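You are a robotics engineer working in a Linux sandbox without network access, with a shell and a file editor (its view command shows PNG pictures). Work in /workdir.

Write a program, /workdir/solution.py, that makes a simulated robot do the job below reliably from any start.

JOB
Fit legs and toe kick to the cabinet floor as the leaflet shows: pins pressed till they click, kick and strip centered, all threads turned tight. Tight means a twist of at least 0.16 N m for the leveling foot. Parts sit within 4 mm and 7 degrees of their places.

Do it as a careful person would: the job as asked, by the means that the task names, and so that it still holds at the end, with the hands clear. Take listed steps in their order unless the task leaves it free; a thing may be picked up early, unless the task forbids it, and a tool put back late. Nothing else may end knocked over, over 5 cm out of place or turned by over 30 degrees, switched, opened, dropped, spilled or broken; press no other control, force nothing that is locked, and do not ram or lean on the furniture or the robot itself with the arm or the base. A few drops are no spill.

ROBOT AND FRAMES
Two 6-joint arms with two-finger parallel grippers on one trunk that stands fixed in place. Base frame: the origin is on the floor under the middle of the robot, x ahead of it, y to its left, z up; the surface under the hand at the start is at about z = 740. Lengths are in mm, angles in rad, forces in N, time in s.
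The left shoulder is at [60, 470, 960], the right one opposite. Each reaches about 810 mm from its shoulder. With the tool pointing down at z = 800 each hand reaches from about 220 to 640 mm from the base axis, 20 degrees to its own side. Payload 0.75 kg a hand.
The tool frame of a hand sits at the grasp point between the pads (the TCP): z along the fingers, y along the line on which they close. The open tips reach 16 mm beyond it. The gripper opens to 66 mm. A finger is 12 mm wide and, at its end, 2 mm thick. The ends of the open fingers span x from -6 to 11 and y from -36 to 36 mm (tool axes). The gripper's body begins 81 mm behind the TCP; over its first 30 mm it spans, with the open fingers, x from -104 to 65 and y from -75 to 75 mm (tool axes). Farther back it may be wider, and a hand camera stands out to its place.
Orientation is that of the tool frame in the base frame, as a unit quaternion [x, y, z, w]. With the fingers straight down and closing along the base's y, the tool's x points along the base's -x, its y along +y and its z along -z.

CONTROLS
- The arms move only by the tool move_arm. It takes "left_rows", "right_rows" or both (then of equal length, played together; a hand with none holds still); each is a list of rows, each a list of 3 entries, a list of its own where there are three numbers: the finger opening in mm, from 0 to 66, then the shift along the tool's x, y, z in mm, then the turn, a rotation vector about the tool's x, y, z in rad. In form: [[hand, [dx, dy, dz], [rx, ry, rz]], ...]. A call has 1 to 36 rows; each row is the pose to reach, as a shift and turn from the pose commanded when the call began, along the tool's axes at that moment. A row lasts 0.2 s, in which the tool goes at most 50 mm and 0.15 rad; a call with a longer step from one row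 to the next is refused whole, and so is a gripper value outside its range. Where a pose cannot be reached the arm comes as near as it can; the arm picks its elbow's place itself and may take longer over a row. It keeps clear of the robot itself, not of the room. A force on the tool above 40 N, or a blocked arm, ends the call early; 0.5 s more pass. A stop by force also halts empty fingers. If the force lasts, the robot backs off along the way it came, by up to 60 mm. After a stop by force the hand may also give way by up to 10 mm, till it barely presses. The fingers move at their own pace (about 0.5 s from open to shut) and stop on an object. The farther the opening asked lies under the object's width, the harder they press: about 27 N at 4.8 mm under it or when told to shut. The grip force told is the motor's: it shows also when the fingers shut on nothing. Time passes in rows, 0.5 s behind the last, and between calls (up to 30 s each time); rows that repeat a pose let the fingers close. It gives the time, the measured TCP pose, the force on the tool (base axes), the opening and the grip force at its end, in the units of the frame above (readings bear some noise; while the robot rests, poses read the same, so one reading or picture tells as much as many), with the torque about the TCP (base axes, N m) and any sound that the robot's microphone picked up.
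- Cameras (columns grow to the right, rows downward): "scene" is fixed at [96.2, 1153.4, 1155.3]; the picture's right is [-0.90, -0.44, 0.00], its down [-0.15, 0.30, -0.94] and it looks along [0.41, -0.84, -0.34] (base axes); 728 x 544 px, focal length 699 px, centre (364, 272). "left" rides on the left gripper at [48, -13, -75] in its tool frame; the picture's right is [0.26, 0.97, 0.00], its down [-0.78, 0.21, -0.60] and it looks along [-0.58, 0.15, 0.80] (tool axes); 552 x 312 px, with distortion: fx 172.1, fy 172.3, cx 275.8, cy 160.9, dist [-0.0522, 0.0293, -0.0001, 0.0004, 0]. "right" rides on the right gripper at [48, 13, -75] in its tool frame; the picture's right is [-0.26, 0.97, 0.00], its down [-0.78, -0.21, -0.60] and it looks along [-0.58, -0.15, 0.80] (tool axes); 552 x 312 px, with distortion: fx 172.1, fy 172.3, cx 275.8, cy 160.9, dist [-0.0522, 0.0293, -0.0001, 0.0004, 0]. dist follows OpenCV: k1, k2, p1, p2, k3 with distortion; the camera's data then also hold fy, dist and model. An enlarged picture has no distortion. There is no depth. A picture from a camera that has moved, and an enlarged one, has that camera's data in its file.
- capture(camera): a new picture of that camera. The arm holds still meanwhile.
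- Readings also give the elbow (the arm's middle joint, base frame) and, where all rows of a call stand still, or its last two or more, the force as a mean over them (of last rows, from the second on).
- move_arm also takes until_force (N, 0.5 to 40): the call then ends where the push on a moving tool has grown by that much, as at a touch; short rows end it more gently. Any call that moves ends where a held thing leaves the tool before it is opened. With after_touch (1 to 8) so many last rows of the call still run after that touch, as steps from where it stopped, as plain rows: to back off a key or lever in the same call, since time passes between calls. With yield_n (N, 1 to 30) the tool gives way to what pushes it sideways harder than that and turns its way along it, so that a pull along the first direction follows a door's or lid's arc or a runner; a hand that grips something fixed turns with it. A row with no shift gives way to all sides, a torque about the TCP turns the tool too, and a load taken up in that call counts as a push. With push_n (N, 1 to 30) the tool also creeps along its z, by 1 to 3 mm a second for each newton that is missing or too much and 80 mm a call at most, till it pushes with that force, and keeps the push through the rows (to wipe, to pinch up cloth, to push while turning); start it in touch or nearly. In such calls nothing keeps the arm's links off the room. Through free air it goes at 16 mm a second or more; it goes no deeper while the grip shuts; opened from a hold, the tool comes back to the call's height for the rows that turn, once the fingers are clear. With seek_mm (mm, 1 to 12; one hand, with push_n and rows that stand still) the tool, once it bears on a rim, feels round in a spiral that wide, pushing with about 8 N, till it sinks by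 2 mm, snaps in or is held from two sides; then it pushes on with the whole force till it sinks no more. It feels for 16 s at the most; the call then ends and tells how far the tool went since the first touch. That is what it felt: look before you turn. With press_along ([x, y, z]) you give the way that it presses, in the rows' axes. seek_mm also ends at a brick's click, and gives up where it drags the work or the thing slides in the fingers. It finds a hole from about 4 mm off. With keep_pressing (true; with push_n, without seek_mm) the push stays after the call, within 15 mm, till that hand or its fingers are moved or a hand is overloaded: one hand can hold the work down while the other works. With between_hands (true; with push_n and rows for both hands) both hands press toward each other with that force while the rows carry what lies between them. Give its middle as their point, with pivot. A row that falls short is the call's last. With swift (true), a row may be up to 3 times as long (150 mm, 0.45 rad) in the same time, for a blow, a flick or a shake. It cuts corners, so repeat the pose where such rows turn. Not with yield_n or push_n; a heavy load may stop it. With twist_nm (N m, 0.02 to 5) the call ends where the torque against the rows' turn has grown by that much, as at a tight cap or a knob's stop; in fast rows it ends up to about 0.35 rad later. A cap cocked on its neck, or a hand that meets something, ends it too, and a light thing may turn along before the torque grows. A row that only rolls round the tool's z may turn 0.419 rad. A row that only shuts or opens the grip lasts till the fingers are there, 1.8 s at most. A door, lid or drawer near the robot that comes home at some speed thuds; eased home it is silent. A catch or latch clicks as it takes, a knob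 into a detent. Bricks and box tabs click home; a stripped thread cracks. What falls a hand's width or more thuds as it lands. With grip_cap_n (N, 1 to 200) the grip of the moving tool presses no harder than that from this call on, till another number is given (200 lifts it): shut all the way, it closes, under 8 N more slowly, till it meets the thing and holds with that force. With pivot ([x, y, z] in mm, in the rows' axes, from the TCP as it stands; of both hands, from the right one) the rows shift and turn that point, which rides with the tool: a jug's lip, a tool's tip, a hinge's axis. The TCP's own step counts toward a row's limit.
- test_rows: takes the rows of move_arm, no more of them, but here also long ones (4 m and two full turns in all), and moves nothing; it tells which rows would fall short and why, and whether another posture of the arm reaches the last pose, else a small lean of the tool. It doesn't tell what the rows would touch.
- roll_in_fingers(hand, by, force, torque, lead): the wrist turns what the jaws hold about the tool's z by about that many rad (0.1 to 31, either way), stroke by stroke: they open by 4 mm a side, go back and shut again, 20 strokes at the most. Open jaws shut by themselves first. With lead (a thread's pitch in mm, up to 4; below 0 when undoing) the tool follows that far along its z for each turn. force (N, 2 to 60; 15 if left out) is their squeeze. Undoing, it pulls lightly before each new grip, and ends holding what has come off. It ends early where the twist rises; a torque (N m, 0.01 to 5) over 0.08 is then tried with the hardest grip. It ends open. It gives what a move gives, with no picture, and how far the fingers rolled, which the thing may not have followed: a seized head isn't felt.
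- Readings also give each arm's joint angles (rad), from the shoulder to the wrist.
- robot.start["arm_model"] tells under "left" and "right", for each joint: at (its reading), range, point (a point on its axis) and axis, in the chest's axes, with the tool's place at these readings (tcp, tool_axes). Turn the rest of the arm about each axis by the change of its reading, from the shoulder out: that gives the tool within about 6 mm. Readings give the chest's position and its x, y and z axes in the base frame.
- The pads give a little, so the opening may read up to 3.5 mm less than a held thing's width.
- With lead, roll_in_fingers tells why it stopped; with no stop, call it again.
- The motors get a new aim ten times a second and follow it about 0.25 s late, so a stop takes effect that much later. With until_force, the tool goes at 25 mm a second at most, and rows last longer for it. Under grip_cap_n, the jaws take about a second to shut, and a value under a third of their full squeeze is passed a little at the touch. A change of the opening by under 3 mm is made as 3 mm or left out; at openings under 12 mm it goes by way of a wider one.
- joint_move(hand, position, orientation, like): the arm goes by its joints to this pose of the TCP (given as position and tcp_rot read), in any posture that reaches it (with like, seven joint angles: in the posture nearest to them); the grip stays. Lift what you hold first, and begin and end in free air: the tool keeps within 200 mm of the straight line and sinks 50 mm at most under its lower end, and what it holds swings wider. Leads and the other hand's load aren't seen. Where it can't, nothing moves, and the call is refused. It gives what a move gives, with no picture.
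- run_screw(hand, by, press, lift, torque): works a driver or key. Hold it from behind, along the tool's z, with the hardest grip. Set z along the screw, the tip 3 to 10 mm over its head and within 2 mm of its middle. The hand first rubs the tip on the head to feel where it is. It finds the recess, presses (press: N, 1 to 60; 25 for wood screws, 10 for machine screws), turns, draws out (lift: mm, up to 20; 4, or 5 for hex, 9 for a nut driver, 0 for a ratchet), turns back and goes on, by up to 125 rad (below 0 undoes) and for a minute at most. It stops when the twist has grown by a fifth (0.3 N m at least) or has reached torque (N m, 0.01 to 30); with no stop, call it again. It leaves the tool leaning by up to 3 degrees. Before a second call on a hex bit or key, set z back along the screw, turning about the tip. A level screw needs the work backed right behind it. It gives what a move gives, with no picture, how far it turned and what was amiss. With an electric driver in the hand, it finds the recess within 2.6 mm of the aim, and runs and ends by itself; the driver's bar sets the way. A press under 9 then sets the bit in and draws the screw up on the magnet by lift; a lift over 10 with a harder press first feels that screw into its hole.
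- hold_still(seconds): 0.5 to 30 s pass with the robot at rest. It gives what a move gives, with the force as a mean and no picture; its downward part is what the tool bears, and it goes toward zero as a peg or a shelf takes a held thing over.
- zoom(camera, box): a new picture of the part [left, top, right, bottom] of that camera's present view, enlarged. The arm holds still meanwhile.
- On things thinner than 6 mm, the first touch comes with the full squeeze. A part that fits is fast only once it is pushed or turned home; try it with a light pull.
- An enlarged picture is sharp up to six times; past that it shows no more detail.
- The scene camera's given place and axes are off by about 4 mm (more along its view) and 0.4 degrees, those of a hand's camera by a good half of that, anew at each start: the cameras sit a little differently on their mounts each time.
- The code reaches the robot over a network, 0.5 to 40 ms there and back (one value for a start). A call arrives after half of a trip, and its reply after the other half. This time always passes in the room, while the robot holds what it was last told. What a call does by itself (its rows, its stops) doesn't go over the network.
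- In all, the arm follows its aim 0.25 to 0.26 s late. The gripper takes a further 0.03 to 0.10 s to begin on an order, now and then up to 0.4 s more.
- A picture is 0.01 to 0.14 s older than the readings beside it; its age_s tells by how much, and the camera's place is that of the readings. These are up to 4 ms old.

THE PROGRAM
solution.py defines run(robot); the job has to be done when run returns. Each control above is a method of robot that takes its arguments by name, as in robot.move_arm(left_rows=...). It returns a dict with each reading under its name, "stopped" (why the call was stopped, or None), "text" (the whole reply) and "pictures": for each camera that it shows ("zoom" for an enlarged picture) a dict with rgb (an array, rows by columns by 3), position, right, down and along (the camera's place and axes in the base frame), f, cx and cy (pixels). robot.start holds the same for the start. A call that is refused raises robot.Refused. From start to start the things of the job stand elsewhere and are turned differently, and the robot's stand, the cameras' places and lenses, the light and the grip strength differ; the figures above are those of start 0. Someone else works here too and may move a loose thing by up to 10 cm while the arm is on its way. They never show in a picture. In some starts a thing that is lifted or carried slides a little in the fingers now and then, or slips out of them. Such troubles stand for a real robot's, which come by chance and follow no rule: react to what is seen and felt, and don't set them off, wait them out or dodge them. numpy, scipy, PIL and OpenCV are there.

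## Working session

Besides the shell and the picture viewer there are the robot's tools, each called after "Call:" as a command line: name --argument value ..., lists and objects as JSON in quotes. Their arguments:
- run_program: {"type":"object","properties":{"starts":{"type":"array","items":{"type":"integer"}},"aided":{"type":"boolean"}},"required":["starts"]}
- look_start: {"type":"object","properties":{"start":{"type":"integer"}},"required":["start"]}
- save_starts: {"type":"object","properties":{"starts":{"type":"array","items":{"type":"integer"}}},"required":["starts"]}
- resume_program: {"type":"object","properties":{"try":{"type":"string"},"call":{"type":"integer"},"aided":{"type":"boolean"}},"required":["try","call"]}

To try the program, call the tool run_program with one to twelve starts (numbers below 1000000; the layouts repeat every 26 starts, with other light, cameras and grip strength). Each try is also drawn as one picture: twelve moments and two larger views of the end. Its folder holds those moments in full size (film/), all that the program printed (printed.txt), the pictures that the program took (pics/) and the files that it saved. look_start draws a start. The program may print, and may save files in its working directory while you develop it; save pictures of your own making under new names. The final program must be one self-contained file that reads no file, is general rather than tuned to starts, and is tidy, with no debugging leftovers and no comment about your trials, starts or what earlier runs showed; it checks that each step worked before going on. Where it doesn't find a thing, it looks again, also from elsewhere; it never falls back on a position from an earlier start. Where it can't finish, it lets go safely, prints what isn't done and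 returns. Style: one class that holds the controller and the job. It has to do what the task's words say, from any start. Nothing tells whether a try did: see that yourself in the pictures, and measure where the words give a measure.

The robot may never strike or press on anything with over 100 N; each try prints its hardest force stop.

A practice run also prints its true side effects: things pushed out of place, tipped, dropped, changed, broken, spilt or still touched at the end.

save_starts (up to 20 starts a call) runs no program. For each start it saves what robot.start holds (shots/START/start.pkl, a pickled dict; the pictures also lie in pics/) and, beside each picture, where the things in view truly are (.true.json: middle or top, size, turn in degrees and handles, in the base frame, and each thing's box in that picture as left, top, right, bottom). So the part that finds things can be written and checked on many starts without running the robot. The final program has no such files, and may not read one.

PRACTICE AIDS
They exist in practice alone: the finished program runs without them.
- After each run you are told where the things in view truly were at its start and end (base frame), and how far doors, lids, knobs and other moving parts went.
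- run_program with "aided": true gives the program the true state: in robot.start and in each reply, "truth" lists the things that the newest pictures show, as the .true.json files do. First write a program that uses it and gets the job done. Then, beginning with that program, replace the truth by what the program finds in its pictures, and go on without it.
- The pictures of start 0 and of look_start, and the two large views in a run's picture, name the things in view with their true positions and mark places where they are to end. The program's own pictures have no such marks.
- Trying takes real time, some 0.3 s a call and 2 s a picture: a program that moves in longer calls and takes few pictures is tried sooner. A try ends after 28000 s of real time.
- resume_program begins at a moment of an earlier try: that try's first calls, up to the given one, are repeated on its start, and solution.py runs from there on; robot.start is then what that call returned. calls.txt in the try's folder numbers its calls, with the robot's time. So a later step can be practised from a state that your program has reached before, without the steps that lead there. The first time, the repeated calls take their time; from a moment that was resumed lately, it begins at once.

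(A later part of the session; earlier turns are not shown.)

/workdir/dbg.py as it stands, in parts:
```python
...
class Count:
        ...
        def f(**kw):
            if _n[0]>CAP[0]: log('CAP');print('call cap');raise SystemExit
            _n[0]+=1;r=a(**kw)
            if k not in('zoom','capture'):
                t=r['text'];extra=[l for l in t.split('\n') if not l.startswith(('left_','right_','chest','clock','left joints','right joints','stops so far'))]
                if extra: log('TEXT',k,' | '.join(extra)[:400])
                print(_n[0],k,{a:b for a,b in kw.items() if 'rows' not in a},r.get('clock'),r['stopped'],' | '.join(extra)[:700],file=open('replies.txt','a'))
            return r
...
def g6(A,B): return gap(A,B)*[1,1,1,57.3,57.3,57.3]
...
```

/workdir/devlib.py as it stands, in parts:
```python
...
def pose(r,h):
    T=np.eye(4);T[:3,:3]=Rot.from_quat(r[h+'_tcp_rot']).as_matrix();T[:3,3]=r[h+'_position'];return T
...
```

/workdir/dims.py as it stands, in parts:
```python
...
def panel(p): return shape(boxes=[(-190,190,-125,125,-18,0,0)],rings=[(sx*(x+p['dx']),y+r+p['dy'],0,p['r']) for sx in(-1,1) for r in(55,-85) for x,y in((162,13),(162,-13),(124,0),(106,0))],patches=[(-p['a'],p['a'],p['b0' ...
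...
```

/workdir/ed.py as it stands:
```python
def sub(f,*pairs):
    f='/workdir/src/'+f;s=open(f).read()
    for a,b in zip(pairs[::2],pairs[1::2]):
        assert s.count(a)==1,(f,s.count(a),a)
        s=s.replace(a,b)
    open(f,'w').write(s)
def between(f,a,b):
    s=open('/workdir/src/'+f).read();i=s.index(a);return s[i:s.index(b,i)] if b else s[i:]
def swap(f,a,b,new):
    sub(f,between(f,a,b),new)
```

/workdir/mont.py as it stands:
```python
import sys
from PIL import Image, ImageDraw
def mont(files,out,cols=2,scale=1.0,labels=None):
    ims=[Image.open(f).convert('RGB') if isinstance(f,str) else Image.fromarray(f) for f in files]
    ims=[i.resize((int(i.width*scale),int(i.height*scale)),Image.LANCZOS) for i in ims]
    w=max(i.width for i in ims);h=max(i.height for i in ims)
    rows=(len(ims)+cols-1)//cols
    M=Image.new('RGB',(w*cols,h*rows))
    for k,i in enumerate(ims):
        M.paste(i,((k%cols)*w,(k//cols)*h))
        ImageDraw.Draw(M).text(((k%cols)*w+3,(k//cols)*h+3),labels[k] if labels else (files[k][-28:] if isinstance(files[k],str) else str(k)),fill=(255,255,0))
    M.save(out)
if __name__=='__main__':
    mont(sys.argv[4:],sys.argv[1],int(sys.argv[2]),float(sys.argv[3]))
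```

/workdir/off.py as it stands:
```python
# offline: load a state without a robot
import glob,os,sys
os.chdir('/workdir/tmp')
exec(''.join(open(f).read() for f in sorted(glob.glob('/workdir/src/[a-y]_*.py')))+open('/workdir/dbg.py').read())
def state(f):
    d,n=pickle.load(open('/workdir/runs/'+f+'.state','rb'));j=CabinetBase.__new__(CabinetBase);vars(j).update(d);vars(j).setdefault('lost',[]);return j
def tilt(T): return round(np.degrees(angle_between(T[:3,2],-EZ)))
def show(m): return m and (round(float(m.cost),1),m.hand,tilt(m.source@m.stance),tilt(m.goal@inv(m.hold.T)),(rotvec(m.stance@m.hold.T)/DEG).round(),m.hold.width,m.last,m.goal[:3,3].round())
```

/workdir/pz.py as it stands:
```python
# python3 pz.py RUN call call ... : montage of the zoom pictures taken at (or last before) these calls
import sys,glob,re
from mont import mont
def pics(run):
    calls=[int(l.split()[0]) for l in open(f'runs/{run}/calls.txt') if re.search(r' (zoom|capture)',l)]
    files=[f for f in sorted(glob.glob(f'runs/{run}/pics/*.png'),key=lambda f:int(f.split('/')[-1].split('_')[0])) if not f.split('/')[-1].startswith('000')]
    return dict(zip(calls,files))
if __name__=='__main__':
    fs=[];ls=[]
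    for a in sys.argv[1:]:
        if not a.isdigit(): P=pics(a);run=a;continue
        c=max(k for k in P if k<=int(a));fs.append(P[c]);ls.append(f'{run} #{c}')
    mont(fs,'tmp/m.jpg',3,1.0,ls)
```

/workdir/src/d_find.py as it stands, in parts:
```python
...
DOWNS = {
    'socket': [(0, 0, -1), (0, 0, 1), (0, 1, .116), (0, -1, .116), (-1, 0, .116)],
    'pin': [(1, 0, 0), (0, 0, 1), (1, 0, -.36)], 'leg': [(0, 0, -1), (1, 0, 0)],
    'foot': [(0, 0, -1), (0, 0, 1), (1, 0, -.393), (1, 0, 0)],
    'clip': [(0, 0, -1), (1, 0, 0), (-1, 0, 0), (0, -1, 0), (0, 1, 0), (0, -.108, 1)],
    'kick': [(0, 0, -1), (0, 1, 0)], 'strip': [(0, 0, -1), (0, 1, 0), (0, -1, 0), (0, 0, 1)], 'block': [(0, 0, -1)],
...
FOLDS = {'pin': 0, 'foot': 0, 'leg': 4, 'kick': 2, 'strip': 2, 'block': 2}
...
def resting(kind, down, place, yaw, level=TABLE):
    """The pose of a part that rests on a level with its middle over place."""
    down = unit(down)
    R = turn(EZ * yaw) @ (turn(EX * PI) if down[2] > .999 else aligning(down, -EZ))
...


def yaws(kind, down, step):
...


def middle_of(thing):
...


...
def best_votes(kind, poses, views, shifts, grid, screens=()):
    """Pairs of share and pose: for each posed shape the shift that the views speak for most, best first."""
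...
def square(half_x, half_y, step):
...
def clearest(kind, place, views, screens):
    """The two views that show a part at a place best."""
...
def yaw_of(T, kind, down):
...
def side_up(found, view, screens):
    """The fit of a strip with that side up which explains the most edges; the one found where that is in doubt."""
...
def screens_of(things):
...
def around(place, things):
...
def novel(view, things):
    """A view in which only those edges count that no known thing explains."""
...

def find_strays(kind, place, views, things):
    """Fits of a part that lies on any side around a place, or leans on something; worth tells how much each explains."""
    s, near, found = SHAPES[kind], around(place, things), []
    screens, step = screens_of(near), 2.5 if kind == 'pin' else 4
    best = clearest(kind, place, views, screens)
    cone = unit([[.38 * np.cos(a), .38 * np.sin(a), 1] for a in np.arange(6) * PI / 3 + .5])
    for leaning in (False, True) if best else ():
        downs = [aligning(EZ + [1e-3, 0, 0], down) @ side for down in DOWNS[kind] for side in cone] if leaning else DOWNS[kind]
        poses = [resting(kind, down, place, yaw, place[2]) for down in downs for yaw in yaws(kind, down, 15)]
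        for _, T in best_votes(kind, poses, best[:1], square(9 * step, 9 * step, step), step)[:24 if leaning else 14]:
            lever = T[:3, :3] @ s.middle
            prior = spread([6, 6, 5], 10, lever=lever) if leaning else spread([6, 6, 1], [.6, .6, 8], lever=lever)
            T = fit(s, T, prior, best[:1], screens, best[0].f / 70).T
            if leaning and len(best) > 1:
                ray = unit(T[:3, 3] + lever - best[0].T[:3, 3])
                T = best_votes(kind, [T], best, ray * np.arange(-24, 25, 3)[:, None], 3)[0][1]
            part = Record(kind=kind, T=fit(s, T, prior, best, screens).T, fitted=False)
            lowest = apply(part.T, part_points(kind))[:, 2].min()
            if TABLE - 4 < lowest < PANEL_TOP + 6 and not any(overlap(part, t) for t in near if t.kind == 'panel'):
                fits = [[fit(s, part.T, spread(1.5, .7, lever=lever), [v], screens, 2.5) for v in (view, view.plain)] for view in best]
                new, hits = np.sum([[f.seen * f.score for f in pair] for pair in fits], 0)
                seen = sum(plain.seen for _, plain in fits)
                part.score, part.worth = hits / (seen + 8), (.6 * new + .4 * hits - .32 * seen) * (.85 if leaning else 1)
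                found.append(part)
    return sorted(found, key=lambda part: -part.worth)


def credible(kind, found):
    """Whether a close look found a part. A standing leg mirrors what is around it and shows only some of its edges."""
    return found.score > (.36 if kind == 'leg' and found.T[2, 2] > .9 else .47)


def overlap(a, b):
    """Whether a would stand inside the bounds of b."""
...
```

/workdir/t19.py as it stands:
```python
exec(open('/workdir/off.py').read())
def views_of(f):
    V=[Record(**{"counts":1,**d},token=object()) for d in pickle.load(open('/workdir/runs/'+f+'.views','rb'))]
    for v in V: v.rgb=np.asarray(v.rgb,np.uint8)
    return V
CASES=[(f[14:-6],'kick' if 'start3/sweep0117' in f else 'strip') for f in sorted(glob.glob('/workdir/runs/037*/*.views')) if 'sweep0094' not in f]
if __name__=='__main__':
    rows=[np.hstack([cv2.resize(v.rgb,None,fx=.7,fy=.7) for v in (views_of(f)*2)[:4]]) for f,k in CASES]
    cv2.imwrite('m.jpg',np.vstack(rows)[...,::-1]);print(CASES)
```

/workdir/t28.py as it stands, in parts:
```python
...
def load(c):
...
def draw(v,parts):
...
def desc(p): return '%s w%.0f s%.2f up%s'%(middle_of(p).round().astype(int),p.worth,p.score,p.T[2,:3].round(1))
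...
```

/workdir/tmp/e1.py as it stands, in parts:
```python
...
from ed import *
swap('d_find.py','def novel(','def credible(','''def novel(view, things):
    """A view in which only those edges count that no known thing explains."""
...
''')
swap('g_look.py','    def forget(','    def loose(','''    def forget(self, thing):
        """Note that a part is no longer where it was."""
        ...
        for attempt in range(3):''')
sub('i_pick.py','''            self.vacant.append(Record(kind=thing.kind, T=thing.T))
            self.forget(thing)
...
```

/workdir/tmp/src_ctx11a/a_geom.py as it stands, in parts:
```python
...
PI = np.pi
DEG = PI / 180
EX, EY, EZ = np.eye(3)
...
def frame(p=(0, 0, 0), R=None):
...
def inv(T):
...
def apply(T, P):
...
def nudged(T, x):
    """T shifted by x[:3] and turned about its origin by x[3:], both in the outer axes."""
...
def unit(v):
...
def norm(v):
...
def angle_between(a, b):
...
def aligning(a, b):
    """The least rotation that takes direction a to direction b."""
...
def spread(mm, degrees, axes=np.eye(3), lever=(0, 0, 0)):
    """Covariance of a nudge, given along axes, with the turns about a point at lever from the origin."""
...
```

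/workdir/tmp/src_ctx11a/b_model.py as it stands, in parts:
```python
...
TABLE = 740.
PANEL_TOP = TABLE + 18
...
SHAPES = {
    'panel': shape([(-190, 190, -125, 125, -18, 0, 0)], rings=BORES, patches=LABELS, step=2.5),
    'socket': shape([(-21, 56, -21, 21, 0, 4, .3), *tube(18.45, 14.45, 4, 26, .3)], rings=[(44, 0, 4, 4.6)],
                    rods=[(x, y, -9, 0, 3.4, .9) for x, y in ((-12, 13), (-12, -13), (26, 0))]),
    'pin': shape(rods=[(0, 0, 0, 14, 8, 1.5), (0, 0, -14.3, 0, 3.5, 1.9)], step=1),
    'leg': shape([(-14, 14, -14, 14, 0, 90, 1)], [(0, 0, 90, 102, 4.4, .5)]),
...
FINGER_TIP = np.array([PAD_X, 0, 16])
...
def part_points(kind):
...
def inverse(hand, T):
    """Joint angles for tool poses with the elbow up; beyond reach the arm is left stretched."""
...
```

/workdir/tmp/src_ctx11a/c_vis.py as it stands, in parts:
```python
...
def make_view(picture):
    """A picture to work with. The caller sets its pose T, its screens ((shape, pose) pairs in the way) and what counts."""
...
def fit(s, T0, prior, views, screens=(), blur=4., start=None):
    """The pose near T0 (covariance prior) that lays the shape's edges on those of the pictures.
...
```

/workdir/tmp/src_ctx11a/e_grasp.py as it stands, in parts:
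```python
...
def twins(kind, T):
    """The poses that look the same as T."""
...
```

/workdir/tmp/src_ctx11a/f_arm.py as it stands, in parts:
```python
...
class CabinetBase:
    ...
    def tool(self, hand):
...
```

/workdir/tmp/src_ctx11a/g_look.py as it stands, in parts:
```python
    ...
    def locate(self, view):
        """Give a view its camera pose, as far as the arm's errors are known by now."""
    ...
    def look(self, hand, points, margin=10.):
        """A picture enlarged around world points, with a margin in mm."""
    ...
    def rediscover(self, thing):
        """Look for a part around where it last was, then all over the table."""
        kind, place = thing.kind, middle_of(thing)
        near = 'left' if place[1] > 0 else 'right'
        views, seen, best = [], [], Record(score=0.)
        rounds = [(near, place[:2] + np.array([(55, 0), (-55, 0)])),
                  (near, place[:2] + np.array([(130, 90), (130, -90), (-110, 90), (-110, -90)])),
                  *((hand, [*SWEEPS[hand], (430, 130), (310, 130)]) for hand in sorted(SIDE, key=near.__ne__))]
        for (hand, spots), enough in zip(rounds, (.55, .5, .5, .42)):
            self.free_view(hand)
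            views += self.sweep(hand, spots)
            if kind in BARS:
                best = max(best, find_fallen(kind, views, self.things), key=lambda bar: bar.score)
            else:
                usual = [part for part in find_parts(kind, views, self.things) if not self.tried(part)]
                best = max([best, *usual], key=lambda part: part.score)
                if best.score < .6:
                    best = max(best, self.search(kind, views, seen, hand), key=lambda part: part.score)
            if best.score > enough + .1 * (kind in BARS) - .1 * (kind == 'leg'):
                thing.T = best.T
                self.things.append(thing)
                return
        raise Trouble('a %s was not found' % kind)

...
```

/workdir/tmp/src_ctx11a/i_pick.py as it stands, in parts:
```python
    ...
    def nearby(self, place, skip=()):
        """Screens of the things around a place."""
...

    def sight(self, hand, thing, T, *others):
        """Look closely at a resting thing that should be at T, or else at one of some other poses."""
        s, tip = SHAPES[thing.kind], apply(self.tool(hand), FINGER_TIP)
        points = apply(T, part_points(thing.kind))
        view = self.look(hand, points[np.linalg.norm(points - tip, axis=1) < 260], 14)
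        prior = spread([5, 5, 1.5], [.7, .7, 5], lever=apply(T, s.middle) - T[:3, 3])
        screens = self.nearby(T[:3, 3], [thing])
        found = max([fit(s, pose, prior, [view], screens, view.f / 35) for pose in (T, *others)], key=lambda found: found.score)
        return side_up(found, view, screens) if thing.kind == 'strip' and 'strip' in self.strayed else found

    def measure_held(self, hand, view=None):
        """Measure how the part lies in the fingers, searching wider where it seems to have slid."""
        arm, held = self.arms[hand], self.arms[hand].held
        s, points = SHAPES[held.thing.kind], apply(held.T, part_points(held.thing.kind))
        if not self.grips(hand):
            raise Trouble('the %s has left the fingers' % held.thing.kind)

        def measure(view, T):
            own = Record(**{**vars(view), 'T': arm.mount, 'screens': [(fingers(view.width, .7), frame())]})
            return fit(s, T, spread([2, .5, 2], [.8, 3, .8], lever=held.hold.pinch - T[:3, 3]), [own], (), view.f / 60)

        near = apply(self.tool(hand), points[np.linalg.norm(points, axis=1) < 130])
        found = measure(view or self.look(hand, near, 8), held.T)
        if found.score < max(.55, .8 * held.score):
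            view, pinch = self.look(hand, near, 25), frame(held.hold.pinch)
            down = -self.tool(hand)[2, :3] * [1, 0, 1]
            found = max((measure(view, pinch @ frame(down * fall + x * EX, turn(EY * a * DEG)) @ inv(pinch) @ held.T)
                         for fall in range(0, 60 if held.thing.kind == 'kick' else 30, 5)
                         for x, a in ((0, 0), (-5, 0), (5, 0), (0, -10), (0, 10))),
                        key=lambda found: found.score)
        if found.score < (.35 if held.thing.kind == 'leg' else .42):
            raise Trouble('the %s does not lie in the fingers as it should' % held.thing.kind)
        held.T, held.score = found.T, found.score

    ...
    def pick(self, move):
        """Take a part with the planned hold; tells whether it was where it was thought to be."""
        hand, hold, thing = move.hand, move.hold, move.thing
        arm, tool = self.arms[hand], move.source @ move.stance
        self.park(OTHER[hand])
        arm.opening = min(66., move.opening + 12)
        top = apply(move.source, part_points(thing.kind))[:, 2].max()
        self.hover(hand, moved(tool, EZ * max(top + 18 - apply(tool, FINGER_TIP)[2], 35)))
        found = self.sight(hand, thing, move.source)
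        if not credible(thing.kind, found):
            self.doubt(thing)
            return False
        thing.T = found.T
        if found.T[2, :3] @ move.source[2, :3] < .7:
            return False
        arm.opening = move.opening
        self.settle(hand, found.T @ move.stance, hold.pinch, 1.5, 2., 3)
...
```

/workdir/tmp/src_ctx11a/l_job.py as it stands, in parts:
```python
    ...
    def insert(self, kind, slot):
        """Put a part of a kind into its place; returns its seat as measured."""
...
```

View /workdir/tmp/m.jpg

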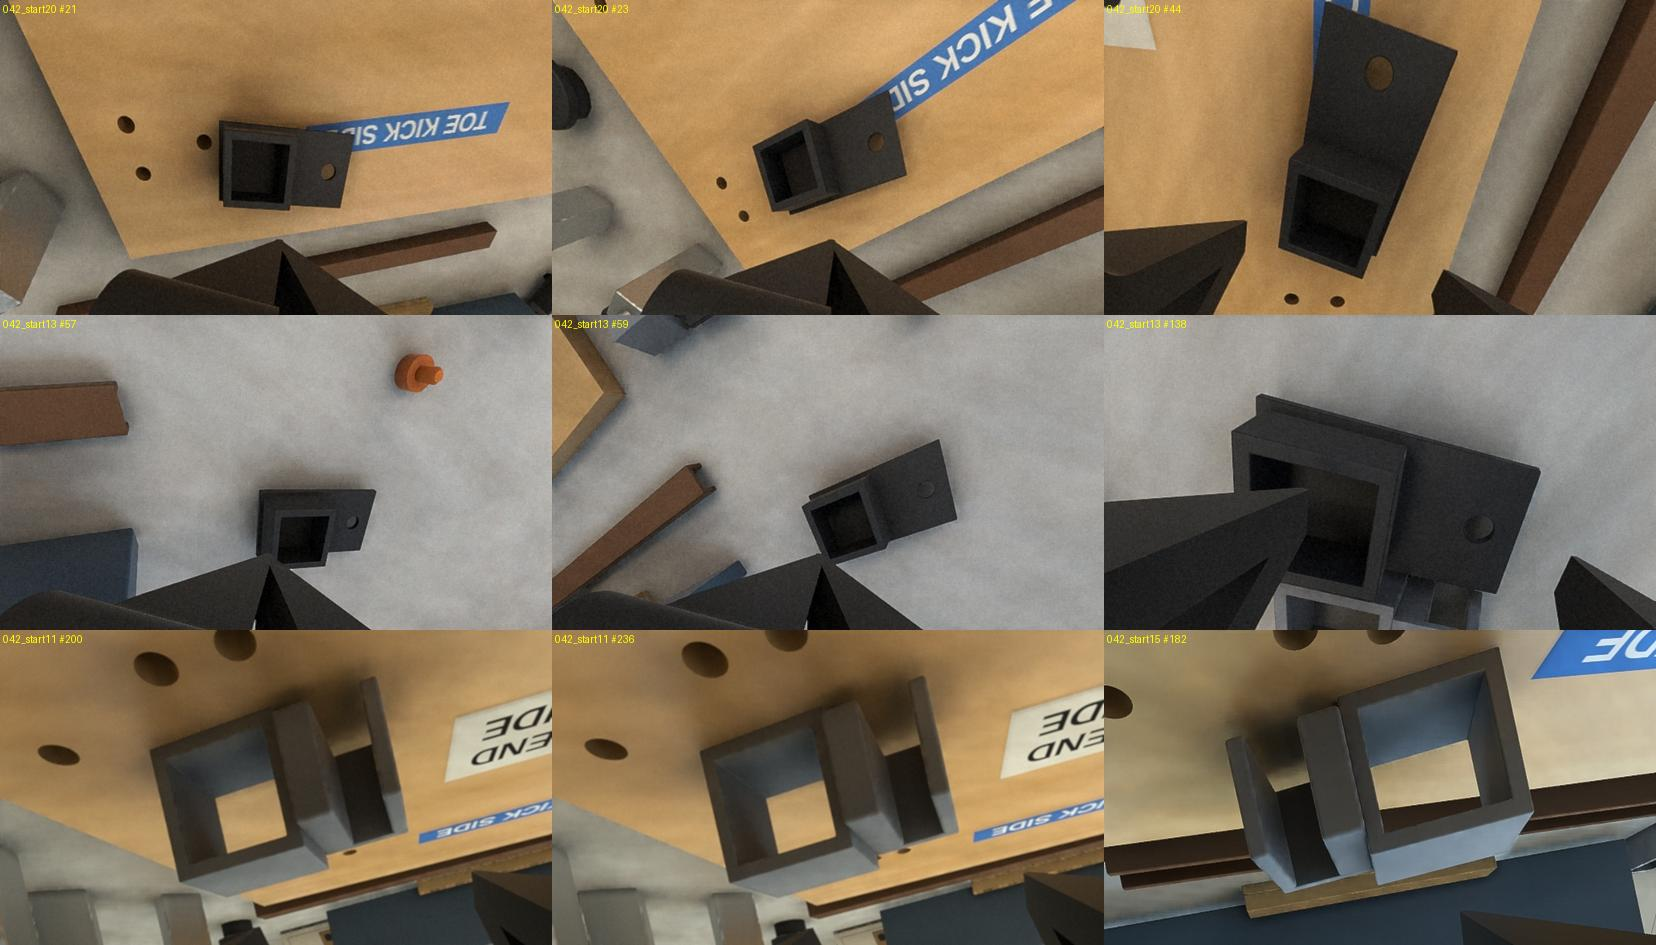

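```bash
cd /workdir && python3 - <<'EOF'
from ed import *
swap('d_find.py','def find_strays(','def credible(','''def settled(kind, T, level):
    """The flat rest that a pose is near to, or else that pose."""
    down = -T[2, :3]
    if not FOLDS.get(kind, 1):
        down = np.array([np.hypot(*down[:2]), 0, down[2]])
    sides = [R @ unit(side) for side in DOWNS[kind] for R in (twin[:3, :3] for twin in twins(kind, frame()))]
    side = max(sides, key=lambda side: -side @ T[2, :3])
    if angle_between(side, -T[2, :3]) > 10 * DEG:
        return T
    return resting(kind, side, apply(T, SHAPES[kind].middle), yaw_of(T, kind, side), level)


def find_strays(kind, place, views, things):
    """Fits of a part that lies on any side around a place, or leans on something; worth tells how much each explains."""
    s, near, found = SHAPES[kind], around(place, things), []
    screens, step = screens_of(near), 2.5 if kind == 'pin' else 4
    best = clearest(kind, place, views, screens)
    cone = unit([[.38 * np.cos(a), .38 * np.sin(a), 1] for a in np.arange(6) * PI / 3 + .5])
    for leaning in (False, True) if best else ():
        downs = [aligning(EZ + [1e-3, 0, 0], down) @ side for down in DOWNS[kind] for side in cone] if leaning else DOWNS[kind]
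        poses = [resting(kind, down, place, yaw, place[2]) for down in downs for yaw in yaws(kind, down, 15)]
        for _, T in best_votes(kind, poses, best[:1], square(9 * step, 9 * step, step), step)[:24 if leaning else 14]:
            lever = T[:3, :3] @ s.middle
            prior = spread([6, 6, 5], 10, lever=lever) if leaning else spread([6, 6, 1], [.6, .6, 8], lever=lever)
            T = fit(s, T, prior, best[:1], screens, best[0].f / 70).T
            if leaning and len(best) > 1:
                ray = unit(T[:3, 3] + lever - best[0].T[:3, 3])
                T = best_votes(kind, [T], best, ray * np.arange(-24, 25, 3)[:, None], 3)[0][1]
            part = Record(kind=kind, T=fit(s, T, prior, best, screens).T, fitted=False)
            lowest = apply(part.T, part_points(kind))[:, 2].min()
            if TABLE - 4 < lowest < PANEL_TOP + 6 and not any(overlap(part, t) for t in near if t.kind == 'panel'):
                fits = [[fit(s, part.T, spread(1.5, .7, lever=lever), [v], screens, 2.5) for v in (view, view.plain)] for view in best]
                new, hits = np.sum([[f.seen * f.score for f in pair] for pair in fits], 0)
                seen = sum(plain.seen for _, plain in fits)
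                part.score, part.worth = hits / (seen + 8), (.6 * new + .4 * hits - .32 * seen) * (.85 if leaning else 1)
                found.append(part)
    return sorted(found, key=lambda part: -part.worth)


''')
EOF
cat > t30.py <<'EOF'
# close views of 042_start20: what do the candidates look like?
exec(open('/workdir/t28.py').read().split("if __name__")[0])
import json
from PIL import Image
sys.path.insert(0,'/workdir');os.chdir('/workdir');from pz import pics;os.chdir('/workdir/tmp')
def view_at(j,run,call,hand):
    os.chdir('/workdir');f='/workdir/'+pics(run)[call];os.chdir('/workdir/tmp');d=json.load(open(f[:-4]+'.json'))
    return f,d
print(view_at(None,'042_start20',21,'left'))
EOF
python3 t30.py; ls runs/042_start20/*.state
```

```text
('/workdir/runs/042_start20/pics/026_zoom.png', {'position': [408.1, 71.3, 952.9], 'right': [0.0072, 0.9786, 0.2055], 'down': [0.699, -0.1519, 0.6989], 'along': [0.7151, 0.1387, -0.6851], 'f': 323.4, 'cx': 275.8, 'cy': 310.5, 'age_s': 0.051})
runs/042_start20/sweep0017.state
runs/042_start20/sweep0031.state
runs/042_start20/sweep0048.state
runs/042_start20/sweep0062.state
runs/042_start20/sweep0094.state
runs/042_start20/sweep0125.state
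runs/042_start20/sweep0141.state
runs/042_start20/sweep0155.state
runs/042_start20/sweep0187.state
runs/042_start20/sweep0218.state
runs/042_start20/sweep0231.state
runs/042_start20/sweep0249.state
runs/042_start20/sweep0263.state
runs/042_start20/sweep0277.state
runs/042_start20/sweep0315.state
```

```bash
cd /workdir && cat > t30.py <<'EOF'
exec(open('/workdir/t28.py').read().split("if __name__")[0])
import json
from PIL import Image
sys.path.insert(0,'/workdir');os.chdir('/workdir');from pz import pics;os.chdir('/workdir/tmp')
def view_at(j,run,call,hand,width=0):
    os.chdir('/workdir');f='/workdir/'+pics(run)[call];os.chdir('/workdir/tmp');d=json.load(open(f[:-4]+'.json'))
    v=make_view({**d,'rgb':np.asarray(Image.open(f).convert('RGB'))});arm=j.arms[hand]
    v.hand,v.q,v.width=hand,inverse(hand,v.given@inv(arm.given_mount)),width;j.locate(v);return v
if __name__=='__main__':
    j=state('042_start20/sweep0031');V=[view_at(j,'042_start20',c,'left') for c in (21,23)];N=[novel(v,j.things) for v in V]
    F=find_strays('socket',np.array([491,109,758.]),N,j.things)
    for p in F[:8]: print(desc(p))
    v=view_at(j,'042_start20',44,'left',63);ims=[draw(N[0],[(F[0],(0,255,0))]),draw(N[1],[(F[0],(0,255,0))])]
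    for p in F[:8:2]:
        r=fit(SHAPES['socket'],p.T,spread([5,5,1.5],[.7,.7,5],lever=p.T[:3,:3]@SHAPES['socket'].middle),[v],[],v.f/35);print(r.score,g6(r.T,p.T));r.kind='socket';ims.append(draw(v,[(r,(0,255,0))]))
    cv2.imwrite('m.jpg',np.vstack([np.hstack(ims[k:k+3]) for k in (0,3)])[...,::-1])
EOF
python3 t30.py
```

```text
[490 111 776] w139 s0.59 up[-0.1 -0.2  1. ]
[489 110 776] w41 s0.41 up[ 0.1 -0.   1. ]
[489 110 776] w40 s0.41 up[ 0.1 -0.   1. ]
[489 110 776] w39 s0.43 up[-0.  0. -1.]
[489 110 776] w39 s0.43 up[-0.  0. -1.]
[489 110 776] w38 s0.42 up[ 0. -0. -1.]
[502  90 775] w12 s0.35 up[0. 0. 1.]
[483  74 774] w5 s0.32 up[-0.  0.  1.]
0.5678930128294134 [-0.5 -0.6 -1.6  0.3 -1.4 -0. ]
0.36880242787631157 [-0.3  0.1 -0.9  0.7 -1.4 -0.7]
0.49005113907108266 [-0.8  0.1 -2.9  0.2  0.2 -0.4]
0.2971469650259396 [-0.4 -1.1 -2.1 -0.3 -1.4 -0.4]
```

View /workdir/tmp/m.jpg

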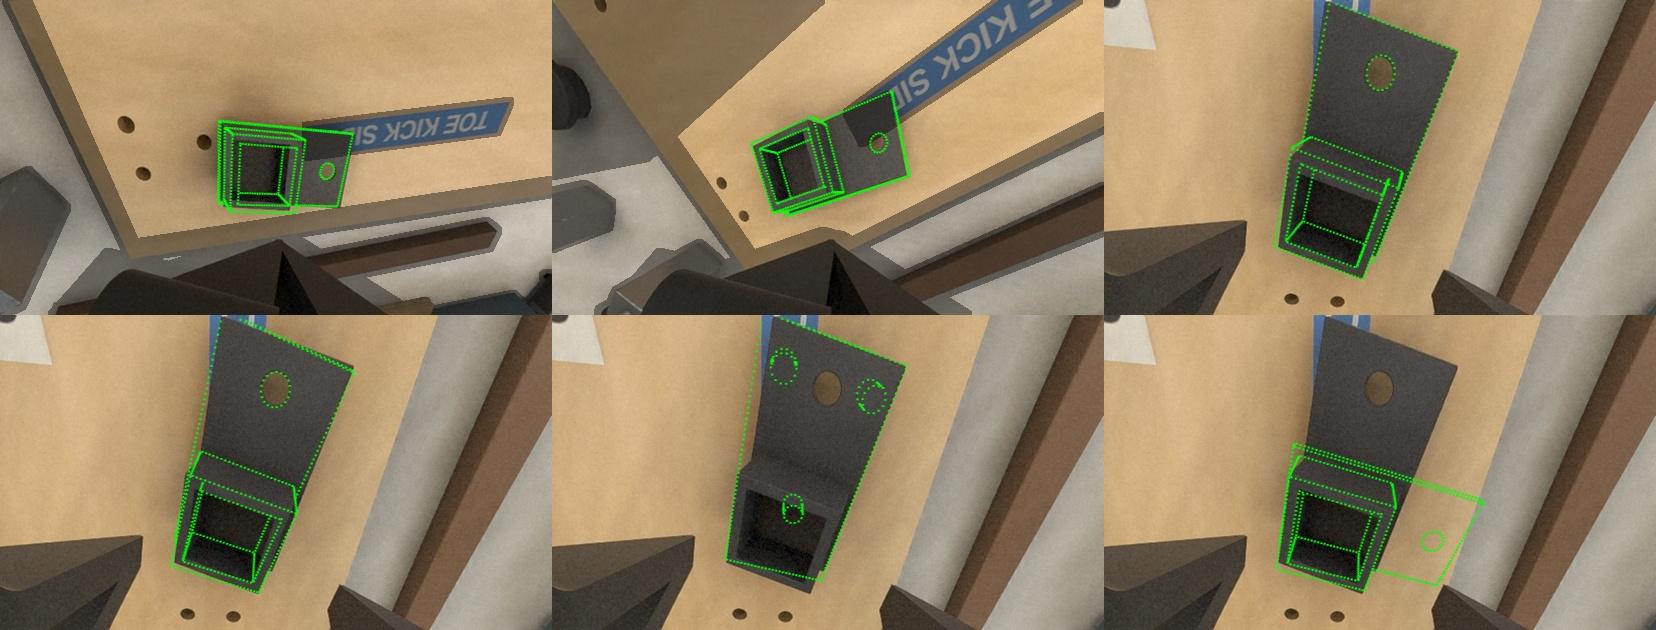

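```bash
cd /workdir && python3 - <<'EOF'
from ed import *
swap('d_find.py','def settled(','def find_strays(','')
swap('i_pick.py','''        prior = spread([5, 5, 1.5], [.7, .7, 5], lever=apply(T, s.middle) - T[:3, 3])''','''    def measure_held(''','''        lever, screens = T[:3, :3] @ s.middle, self.nearby(T[:3, 3], [thing])
        fits = [fit(s, pose, spread([5, 5, 1.5], [.7, .7, 5], lever=lever), [view], screens, view.f / 35) for pose in (T, *others)]
        found = max(fits, key=lambda found: found.score)
        if thing.kind == 'strip' and 'strip' in self.strayed:
            return side_up(found, view, screens)
        if getattr(thing, 'fallen', False) and found.score < .6:
            fits = [fit(s, T, spread([5, 5, 2.5], 8, lever=lever), [view], screens, view.f / 30,
                        nudged(found.T, np.r_[0, 0, 0, lean, 0] * DEG)) for lean in ((0, 0), (9, 0), (-9, 0), (0, 9), (0, -9))]
            return max(found, *(f for f in fits if f.score > found.score + .06), found, key=lambda found: found.score)
        return found

''')
EOF
cat >> t30.py <<'EOF'
    s=SHAPES['socket']
    for p in F[:8]:
        T=p.T;lever=T[:3,:3]@s.middle
        for st in (T,):
            fits=[fit(s,T,spread([5,5,2.5],8,lever=lever),[v],[],v.f/30,nudged(st,np.r_[0,0,0,lean,0]*DEG)) for lean in ((0,0),(9,0),(-9,0),(0,9),(0,-9))]
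            print([round(f.score,2) for f in fits],max(fits,key=lambda f:f.score).T[2,:3])
EOF
python3 t30.py
```

```text
[490 111 776] w139 s0.59 up[-0.1 -0.2  1. ]
[489 110 776] w41 s0.41 up[ 0.1 -0.   1. ]
[489 110 776] w40 s0.41 up[ 0.1 -0.   1. ]
[489 110 776] w39 s0.43 up[-0.  0. -1.]
[489 110 776] w39 s0.43 up[-0.  0. -1.]
[489 110 776] w38 s0.42 up[ 0. -0. -1.]
[502  90 775] w12 s0.35 up[0. 0. 1.]
[483  74 774] w5 s0.32 up[-0.  0.  1.]
0.5678930128294134 [-0.5 -0.6 -1.6  0.3 -1.4 -0. ]
0.36880242787631157 [-0.3  0.1 -0.9  0.7 -1.4 -0.7]
0.49005113907108266 [-0.8  0.1 -2.9  0.2  0.2 -0.4]
0.2971469650259396 [-0.4 -1.1 -2.1 -0.3 -1.4 -0.4]
[np.float64(0.77), np.float64(0.77), np.float64(0.77), np.float64(0.77), np.float64(0.77)] [ 0.1 -0.2  1. ]
[np.float64(0.77), np.float64(0.77), np.float64(0.77), np.float64(0.77), np.float64(0.77)] [ 0.1 -0.2  1. ]
[np.float64(0.77), np.float64(0.77), np.float64(0.77), np.float64(0.77), np.float64(0.77)] [ 0.1 -0.2  1. ]
[np.float64(0.48), np.float64(0.48), np.float64(0.48), np.float64(0.48), np.float64(0.54)] [-0.  -0.3 -1. ]
[np.float64(0.48), np.float64(0.48), np.float64(0.48), np.float64(0.48), np.float64(0.48)] [-0.   0.1 -1. ]
[np.float64(0.46), np.float64(0.49), np.float64(0.46), np.float64(0.46), np.float64(0.5)] [ 0.  -0.1 -1. ]
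[np.float64(0.34), np.float64(0.36), np.float64(0.36), np.float64(0.34), np.float64(0.36)] [0.2 0.1 1. ]
[np.float64(0.39), np.float64(0.39), np.float64(0.49), np.float64(0.39), np.float64(0.39)] [-0.1  0.2  1. ]
```

```bash
cd /workdir && python3 - <<'EOF'
from ed import *
swap('i_pick.py','''    def sight(self''','''    def measure_held(''','''    def sight(self, hand, thing, *poses, strayed=False):
        """Look closely at a resting thing that should be at one of some poses; a strayed one may lie less neatly."""
        s, T, tip = SHAPES[thing.kind], poses[0], apply(self.tool(hand), FINGER_TIP)
        points = apply(T, part_points(thing.kind))
        view = self.look(hand, points[np.linalg.norm(points - tip, axis=1) < 260], 14)
        lever, screens = T[:3, :3] @ s.middle, self.nearby(T[:3, 3], [thing])
        prior = spread([5, 5, 1.5], [.7, .7, 5], lever=lever)
        found = max([fit(s, pose, prior, [view], screens, view.f / 35) for pose in poses], key=lambda found: found.score)
        if strayed and thing.kind == 'strip':
            return side_up(found, view, screens)
        if strayed and found.score < .6:
            aslant = fit(s, T, spread([5, 5, 2.5], 8, lever=lever), [view], screens, view.f / 30)
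            return aslant if aslant.score > .6 else found
        return found

''')
sub('i_pick.py','''found = self.sight(hand, thing, move.source)''','''found = self.sight(hand, thing, move.source, strayed=thing.kind in self.strayed)''')
sub('g_look.py','(.55, .5, .5, .42)','(.55, .5, .5, .46)')
EOF
cat t24.py; for s in 8 9 15 16; do python3 - <<EOF
exec(open('/workdir/off.py').read())
j=state('042_start$s/stripend')
for t in j.vacant[:3]: print($s,t.kind,middle_of(t),t.T[2,:3],'in panel',apply(inv(j.panel.T),middle_of(t)))
EOF
done
```

```text
exec(open('/workdir/t16.py').read().split("if __name__")[0])
rng=np.random.default_rng(int(sys.argv[1]));prev={'socket':'socket1','pin':'pin1','leg':'leg0','clip':'leg3','foot':'foot0'}
for kind in sys.argv[3:]:
    t0=time.time();bad=[];n=0;lens=[]
    while n<int(sys.argv[2]):
        run='039_start%d'%rng.choice([13,20,21,22,11,12,43,44]);j=state(run+'/'+prev[kind])
        loose=[t for t in j.things if t.kind==kind and not t.fitted];t=loose[rng.integers(len(loose))]
        slot=4-len(loose) if kind!='clip' else 0
        goal=j.panel.T@FITS[kind].seats[slot]
        a=rng.random();p=middle_of(t)*(1-a)+a*goal[:3,3]+rng.normal(0,35,3)
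        lv=PANEL_TOP if distance(SHAPES['panel'],apply(inv(j.panel.T),[[*p[:2],750]]))[0]<-5 else TABLE
        k=rng.integers(len(DOWNS[kind]));t.T=resting(kind,DOWNS[kind][k],p,rng.random()*6.3,lv)
        if p[0]<215 or min(distance(SHAPES[o.kind],apply(inv(o.T)@t.T,part_points(kind))).min() for o in j.things if o is not t and (o.kind!='panel' or lv==TABLE))<1: continue
        n+=1;r=chain_(j,t,twins(kind,goal),FITS[kind].entry+30);lens.append(len(r))
        if r[-1] in(None,'LOOP'):
            near=sorted((round(distance(SHAPES[o.kind],apply(inv(o.T)@t.T,part_points(kind))).min()),o.kind) for o in j.things if o is not t and (o.kind!='panel' or lv==TABLE))[:2]
            bad.append(f'{run[9:]} down{k} {p[:2].round()} lv{lv:.0f} {r} {near}')
    print(kind,'fail',len(bad),'of',n,'carries',np.bincount(lens),'t',round(time.time()-t0));print('   '+'\n   '.join(bad),flush=True)
8 strip [430.3 159.6 767.7] [-0. -1. -0.] in panel [-7.6 90.5  9.7]
8 strip [430.3 157.9 768.8] [-0.  1. -0.] in panel [-5.9 90.4 10.8]
8 strip [430.  157.8 768.6] [-0.  1. -0.] in panel [-5.8 90.1 10.6]
9 strip [555.6 171.7 749.4] [-0.  1. -0.] in panel [ -9.2 152.5  -8.6]
9 strip [556.  171.9 748.6] [-0.  1. -0.] in panel [ -9.3 152.8  -9.4]
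9 strip [555.9 171.  749.5] [-0.  1. -0.] in panel [ -8.5 152.7  -8.5]
15 strip [569.6 191.6 745.5] [ 0. -0. -1.] in panel [  9.1 164.  -12.5]
15 strip [572.5 200.6 736. ] [ 0. -0. -1.] in panel [ -0.1 166.4 -22. ]
15 strip [568.7 193.6 742.2] [ 0. -0. -1.] in panel [  7.1 163.  -15.8]
16 strip [530.8 164.1 750.1] [-0.   1.  -0.2] in panel [-19.7 137.3  -7.9]
16 strip [532.8 163.8 749. ] [-0.  1. -0.] in panel [-19.4 139.3  -9. ]
16 strip [532.7 163.8 748.6] [-0.  1. -0.] in panel [-19.3 139.2  -9.4]
```

```bash
cd /workdir && python3 pz.py 042_start8 90 92 042_start9 15 042_start15 15 042_start16 15 042_start13 17
```

```text
(no output)
```

View /workdir/tmp/m.jpg

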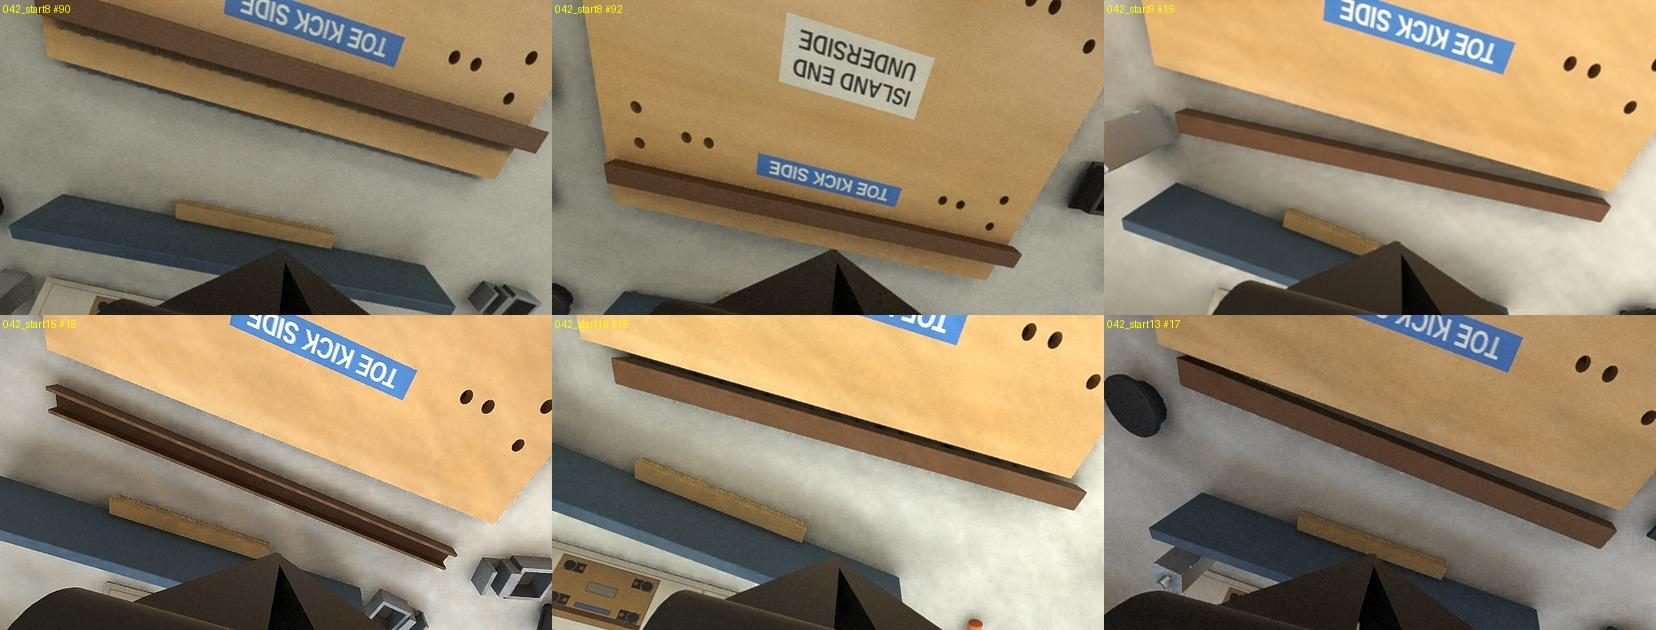

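```bash
cd /workdir && cat t16.py; grep -h "PICK strip\|PICK kick" runs/039*/log.txt | cut -c1-150; grep -n -B2 -A12 "rediscover strip" runs/039_start12/log.txt | grep -v "settle\|  fit\|STATE" | cut -c1-170 | head -50
```

```text
exec(open('/workdir/off.py').read())
import time
def chain_(j,t,goals,rise):
    out=[];T0=t.T
    for k in range(5):
        m=j.plan(t,goals,rise,False)
        if not m or m.cost>(11 if t.kind=='pin' else 3): m=j.plan(t,goals,rise)
        if not m: out.append(None);break
        out.append('%.0f%s:%d/%d'%(m.cost,m.hand[0],tilt(m.source@m.stance),tilt(m.goal@inv(m.hold.T))))
        if m.last: break
        t.T=m.goal
    else: out.append('LOOP')
    t.T=T0;return out
if __name__=='__main__':
  j=state('035_start15/leg0');t0=time.time()
  for kind in ('foot','clip','socket','leg','pin'):
    t=Record(kind=kind,T=None,fitted=False);j.things.append(t)
    for down in DOWNS[kind][1:]:
        res=[]
        for p,lv in (((400,430),TABLE),((570,250),TABLE),((370,180),PANEL_TOP),((370,110),PANEL_TOP)):
            for yaw in (0,2.2):
                t.T=resting(kind,down,np.array(p),yaw,lv)
                if any(overlap(t,o) for o in j.things if o is not t and o.kind!='panel'): continue
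                r=chain_(j,t,twins(kind,j.panel.T@FITS[kind].seats[1]),FITS[kind].entry+30);res.append(' '.join(map(str,r)))
        print(kind,down,round(time.time()-t0),' | '.join(res),flush=True)
    j.things.pop()
[5660 #788] PICK kick [665. 192. 786.] left cost 8.31 last True tilt 28 29 swing [-12.  -0.  -0.] w 12.0 to [497. 180. 814.]
[5950 #811] PICK strip [608. 140. 748.] left cost 4.57 last True tilt 15 21 swing [-0.  0. -0.] w 19.2 to [507. 179. 868.]
[5884 #826] PICK strip [519. 150. 748.] left cost 0.38 last True tilt 0 0 swing [0. 0. 0.] w 19.2 to [322.  52. 758.]
[6016 #841] PICK kick [594.  44. 786.] left cost 9.7 last True tilt 28 29 swing [-14.  -0.   0.] w 12.0 to [439.  46. 814.]
[6572 #877] PICK strip [322.  51. 766.] left cost 2.55 last True tilt 15 22 swing [-0.  0. -0.] w 19.2 to [449.  46. 869.]
[6630 #890] PICK strip [357.  44. 767.] left cost 17.7 last False tilt 4 90 swing [ 0. -0.  0.] w 16.0 to [344. 201. 876.]
[6745 #906] PICK strip [344. 200. 884.] left cost 2.25 last True tilt 20 25 swing [ 0. -0. -0.] w 19.2 to [449.  46. 869.]
[6897 #950] PICK strip [437. 702. 750.] left cost 16.79 last False tilt 2 90 swing [-0.  0. -0.] w 16.0 to [344. 201. 876.]
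[6957 #963] PICK strip [435. 702. 748.] left cost 17.43 last False tilt 1 90 swing [-0.  0. -0.] w 16.0 to [344. 201. 876.]
[3014 #506] PICK kick [593.  38. 786.] left cost 7.55 last True tilt 27 25 swing [-10.  -0.  -0.] w 12.0 to [600. 425. 740.]
[6422 #900] PICK strip [505.  45. 748.] left cost 1.54 last True tilt 15 15 swing [-0.  0.  0.] w 19.2 to [308.  33. 758.]
[6501 #915] PICK kick [598. 425. 780.] left cost 1.4 last True tilt 15 21 swing [-0.  0.  0.] w 12.0 to [425.  32. 814.]
[6889 #957] PICK strip [310.  31. 766.] left cost 2.08 last True tilt 20 25 swing [-0. -0.  0.] w 19.2 to [435.  32. 869.]
[5298 #770] PICK strip [595. 116. 748.] left cost 3.66 last True tilt 20 20 swing [ 0. -0. -0.] w 19.2 to [389. 187. 758.]
[5414 #783] PICK kick [691. 201. 786.] left cost 15.02 last True tilt 25 25 swing [-16.  -0.   0.] w 12.0 to [505. 191. 814.]
[5840 #810] PICK strip [389. 187. 766.] left cost 1.05 last True tilt 10 18 swing [-0.  0. -0.] w 19.2 to [515. 191. 869.]
[5671 #822] PICK kick [673. 206. 786.] left cost 8.21 last True tilt 28 29 swing [-12.   0.  -0.] w 12.0 to [470. 204. 814.]
[6222 #859] PICK strip [598. 204. 748.] left cost 1.65 last True tilt 15 21 swing [ 0. -0.  0.] w 19.2 to [479. 204. 869.]
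[5018 #769] PICK strip [592. 151. 748.] left cost 3.27 last True tilt 12 10 swing [ 6. -0. -0.] w 19.2 to [389. 165. 758.]
[5134 #782] PICK kick [651. 103. 786.] left cost 15.03 last True tilt 25 25 swing [-16.   0.  -0.] w 12.0 to [505. 167. 814.]
[5306 #802] PICK kick [474. 400. 780.] left cost 2.31 last True tilt 10 18 swing [0. 0. 0.] w 12.0 to [505. 167. 814.]
[5393 #819] PICK kick [475. 400. 780.] left cost 2.29 last True tilt 10 18 swing [0. 0. 0.] w 12.0 to [505. 167. 814.]
[5572 #839] PICK kick [575. 350. 780.] left cost 0.99 last True tilt 10 18 swing [0. 0. 0.] w 12.0 to [505. 167. 814.]
[5769 #860] PICK kick [426. 166. 798.] left cost 0.86 last True tilt 10 18 swing [-0.  0. -0.] w 12.0 to [505. 167. 814.]
[6127 #883] PICK strip [389. 165. 766.] left cost 1.75 last True tilt 15 21 swing [-0. -0. -0.] w 19.2 to [516. 168. 868.]
[5902 #820] PICK strip [588.  94. 748.] left cost 4.98 last True tilt 17 15 swing [-8. -0.  0.] w 19.2 to [384.  77. 758.]
[6038 #834] PICK kick [676. 116. 786.] left cost 19.59 last True tilt 35 33 swing [-18.  -0.   0.] w 12.0 to [500.  69. 814.]
[6586 #871] PICK strip [382.  79. 766.] left cost 6.58 last True tilt 35 38 swing [-0.  0. -0.] w 19.2 to [509.  68. 869.]
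[6580 #935] PICK strip [586. 114. 748.] left cost 4.02 last True tilt 12 10 swing [-6.  0.  0.] w 19.2 to [388.  99. 758.]
[6653 #949] PICK kick [647.  69. 786.] left cost 19.88 last True tilt 29 25 swing [-22.   0.   0.] w 12.0 to [505.  98. 814.]
[7393 #1006] PICK strip [391.  97. 766.] left cost 4.14 last True tilt 25 29 swing [ 0.  0. -0.] w 19.2 to [515.  98. 869.]
442-[6615 #885] RECOVER [('left', 0.0, True), ('right', 61.4, False)]
444:[6630 #890] rediscover strip [357.   44.2 767.1]
445-[6630 #890] PICK strip [357.  44. 767.] left cost 17.7 last False tilt 4 90 swing [ 0. -0.  0.] w 16.0 to [344. 201. 876.]
449-[6745 #906] PICK strip [344. 200. 884.] left cost 2.25 last True tilt 20 25 swing [ 0. -0. -0.] w 19.2 to [449.  46. 869.]
454:[6897 #950] rediscover strip [437.2 702.  750.3]
455-[6897 #950] PICK strip [437. 702. 750.] left cost 16.79 last False tilt 2 90 swing [-0.  0. -0.] w 16.0 to [344. 201. 876.]
458-[6944 #957] TEXT move_arm stopped in row 1 (left hand): the force on the tool passed its limit at 40 N (the readings are from after the stop); the commanded pose is n
459-[6957 #963] PICK strip [435. 702. 748.] left cost 17.43 last False tilt 1 90 swing [-0.  0. -0.] w 16.0 to [344. 201. 876.]
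462-[6986 #975] MAKE ROOM strip
463-[6986 #975] TROUBLE RuntimeError('no hand can bring a strip to its place') make_room:2074
464-[6986 #975] RECOVER [('left', 30.1, False), ('right', 61.4, False)]
465-[6989 #975] MAKE ROOM strip
466-[6989 #975] TROUBLE RuntimeError('no hand can bring a strip to its place') make_room:2074
```

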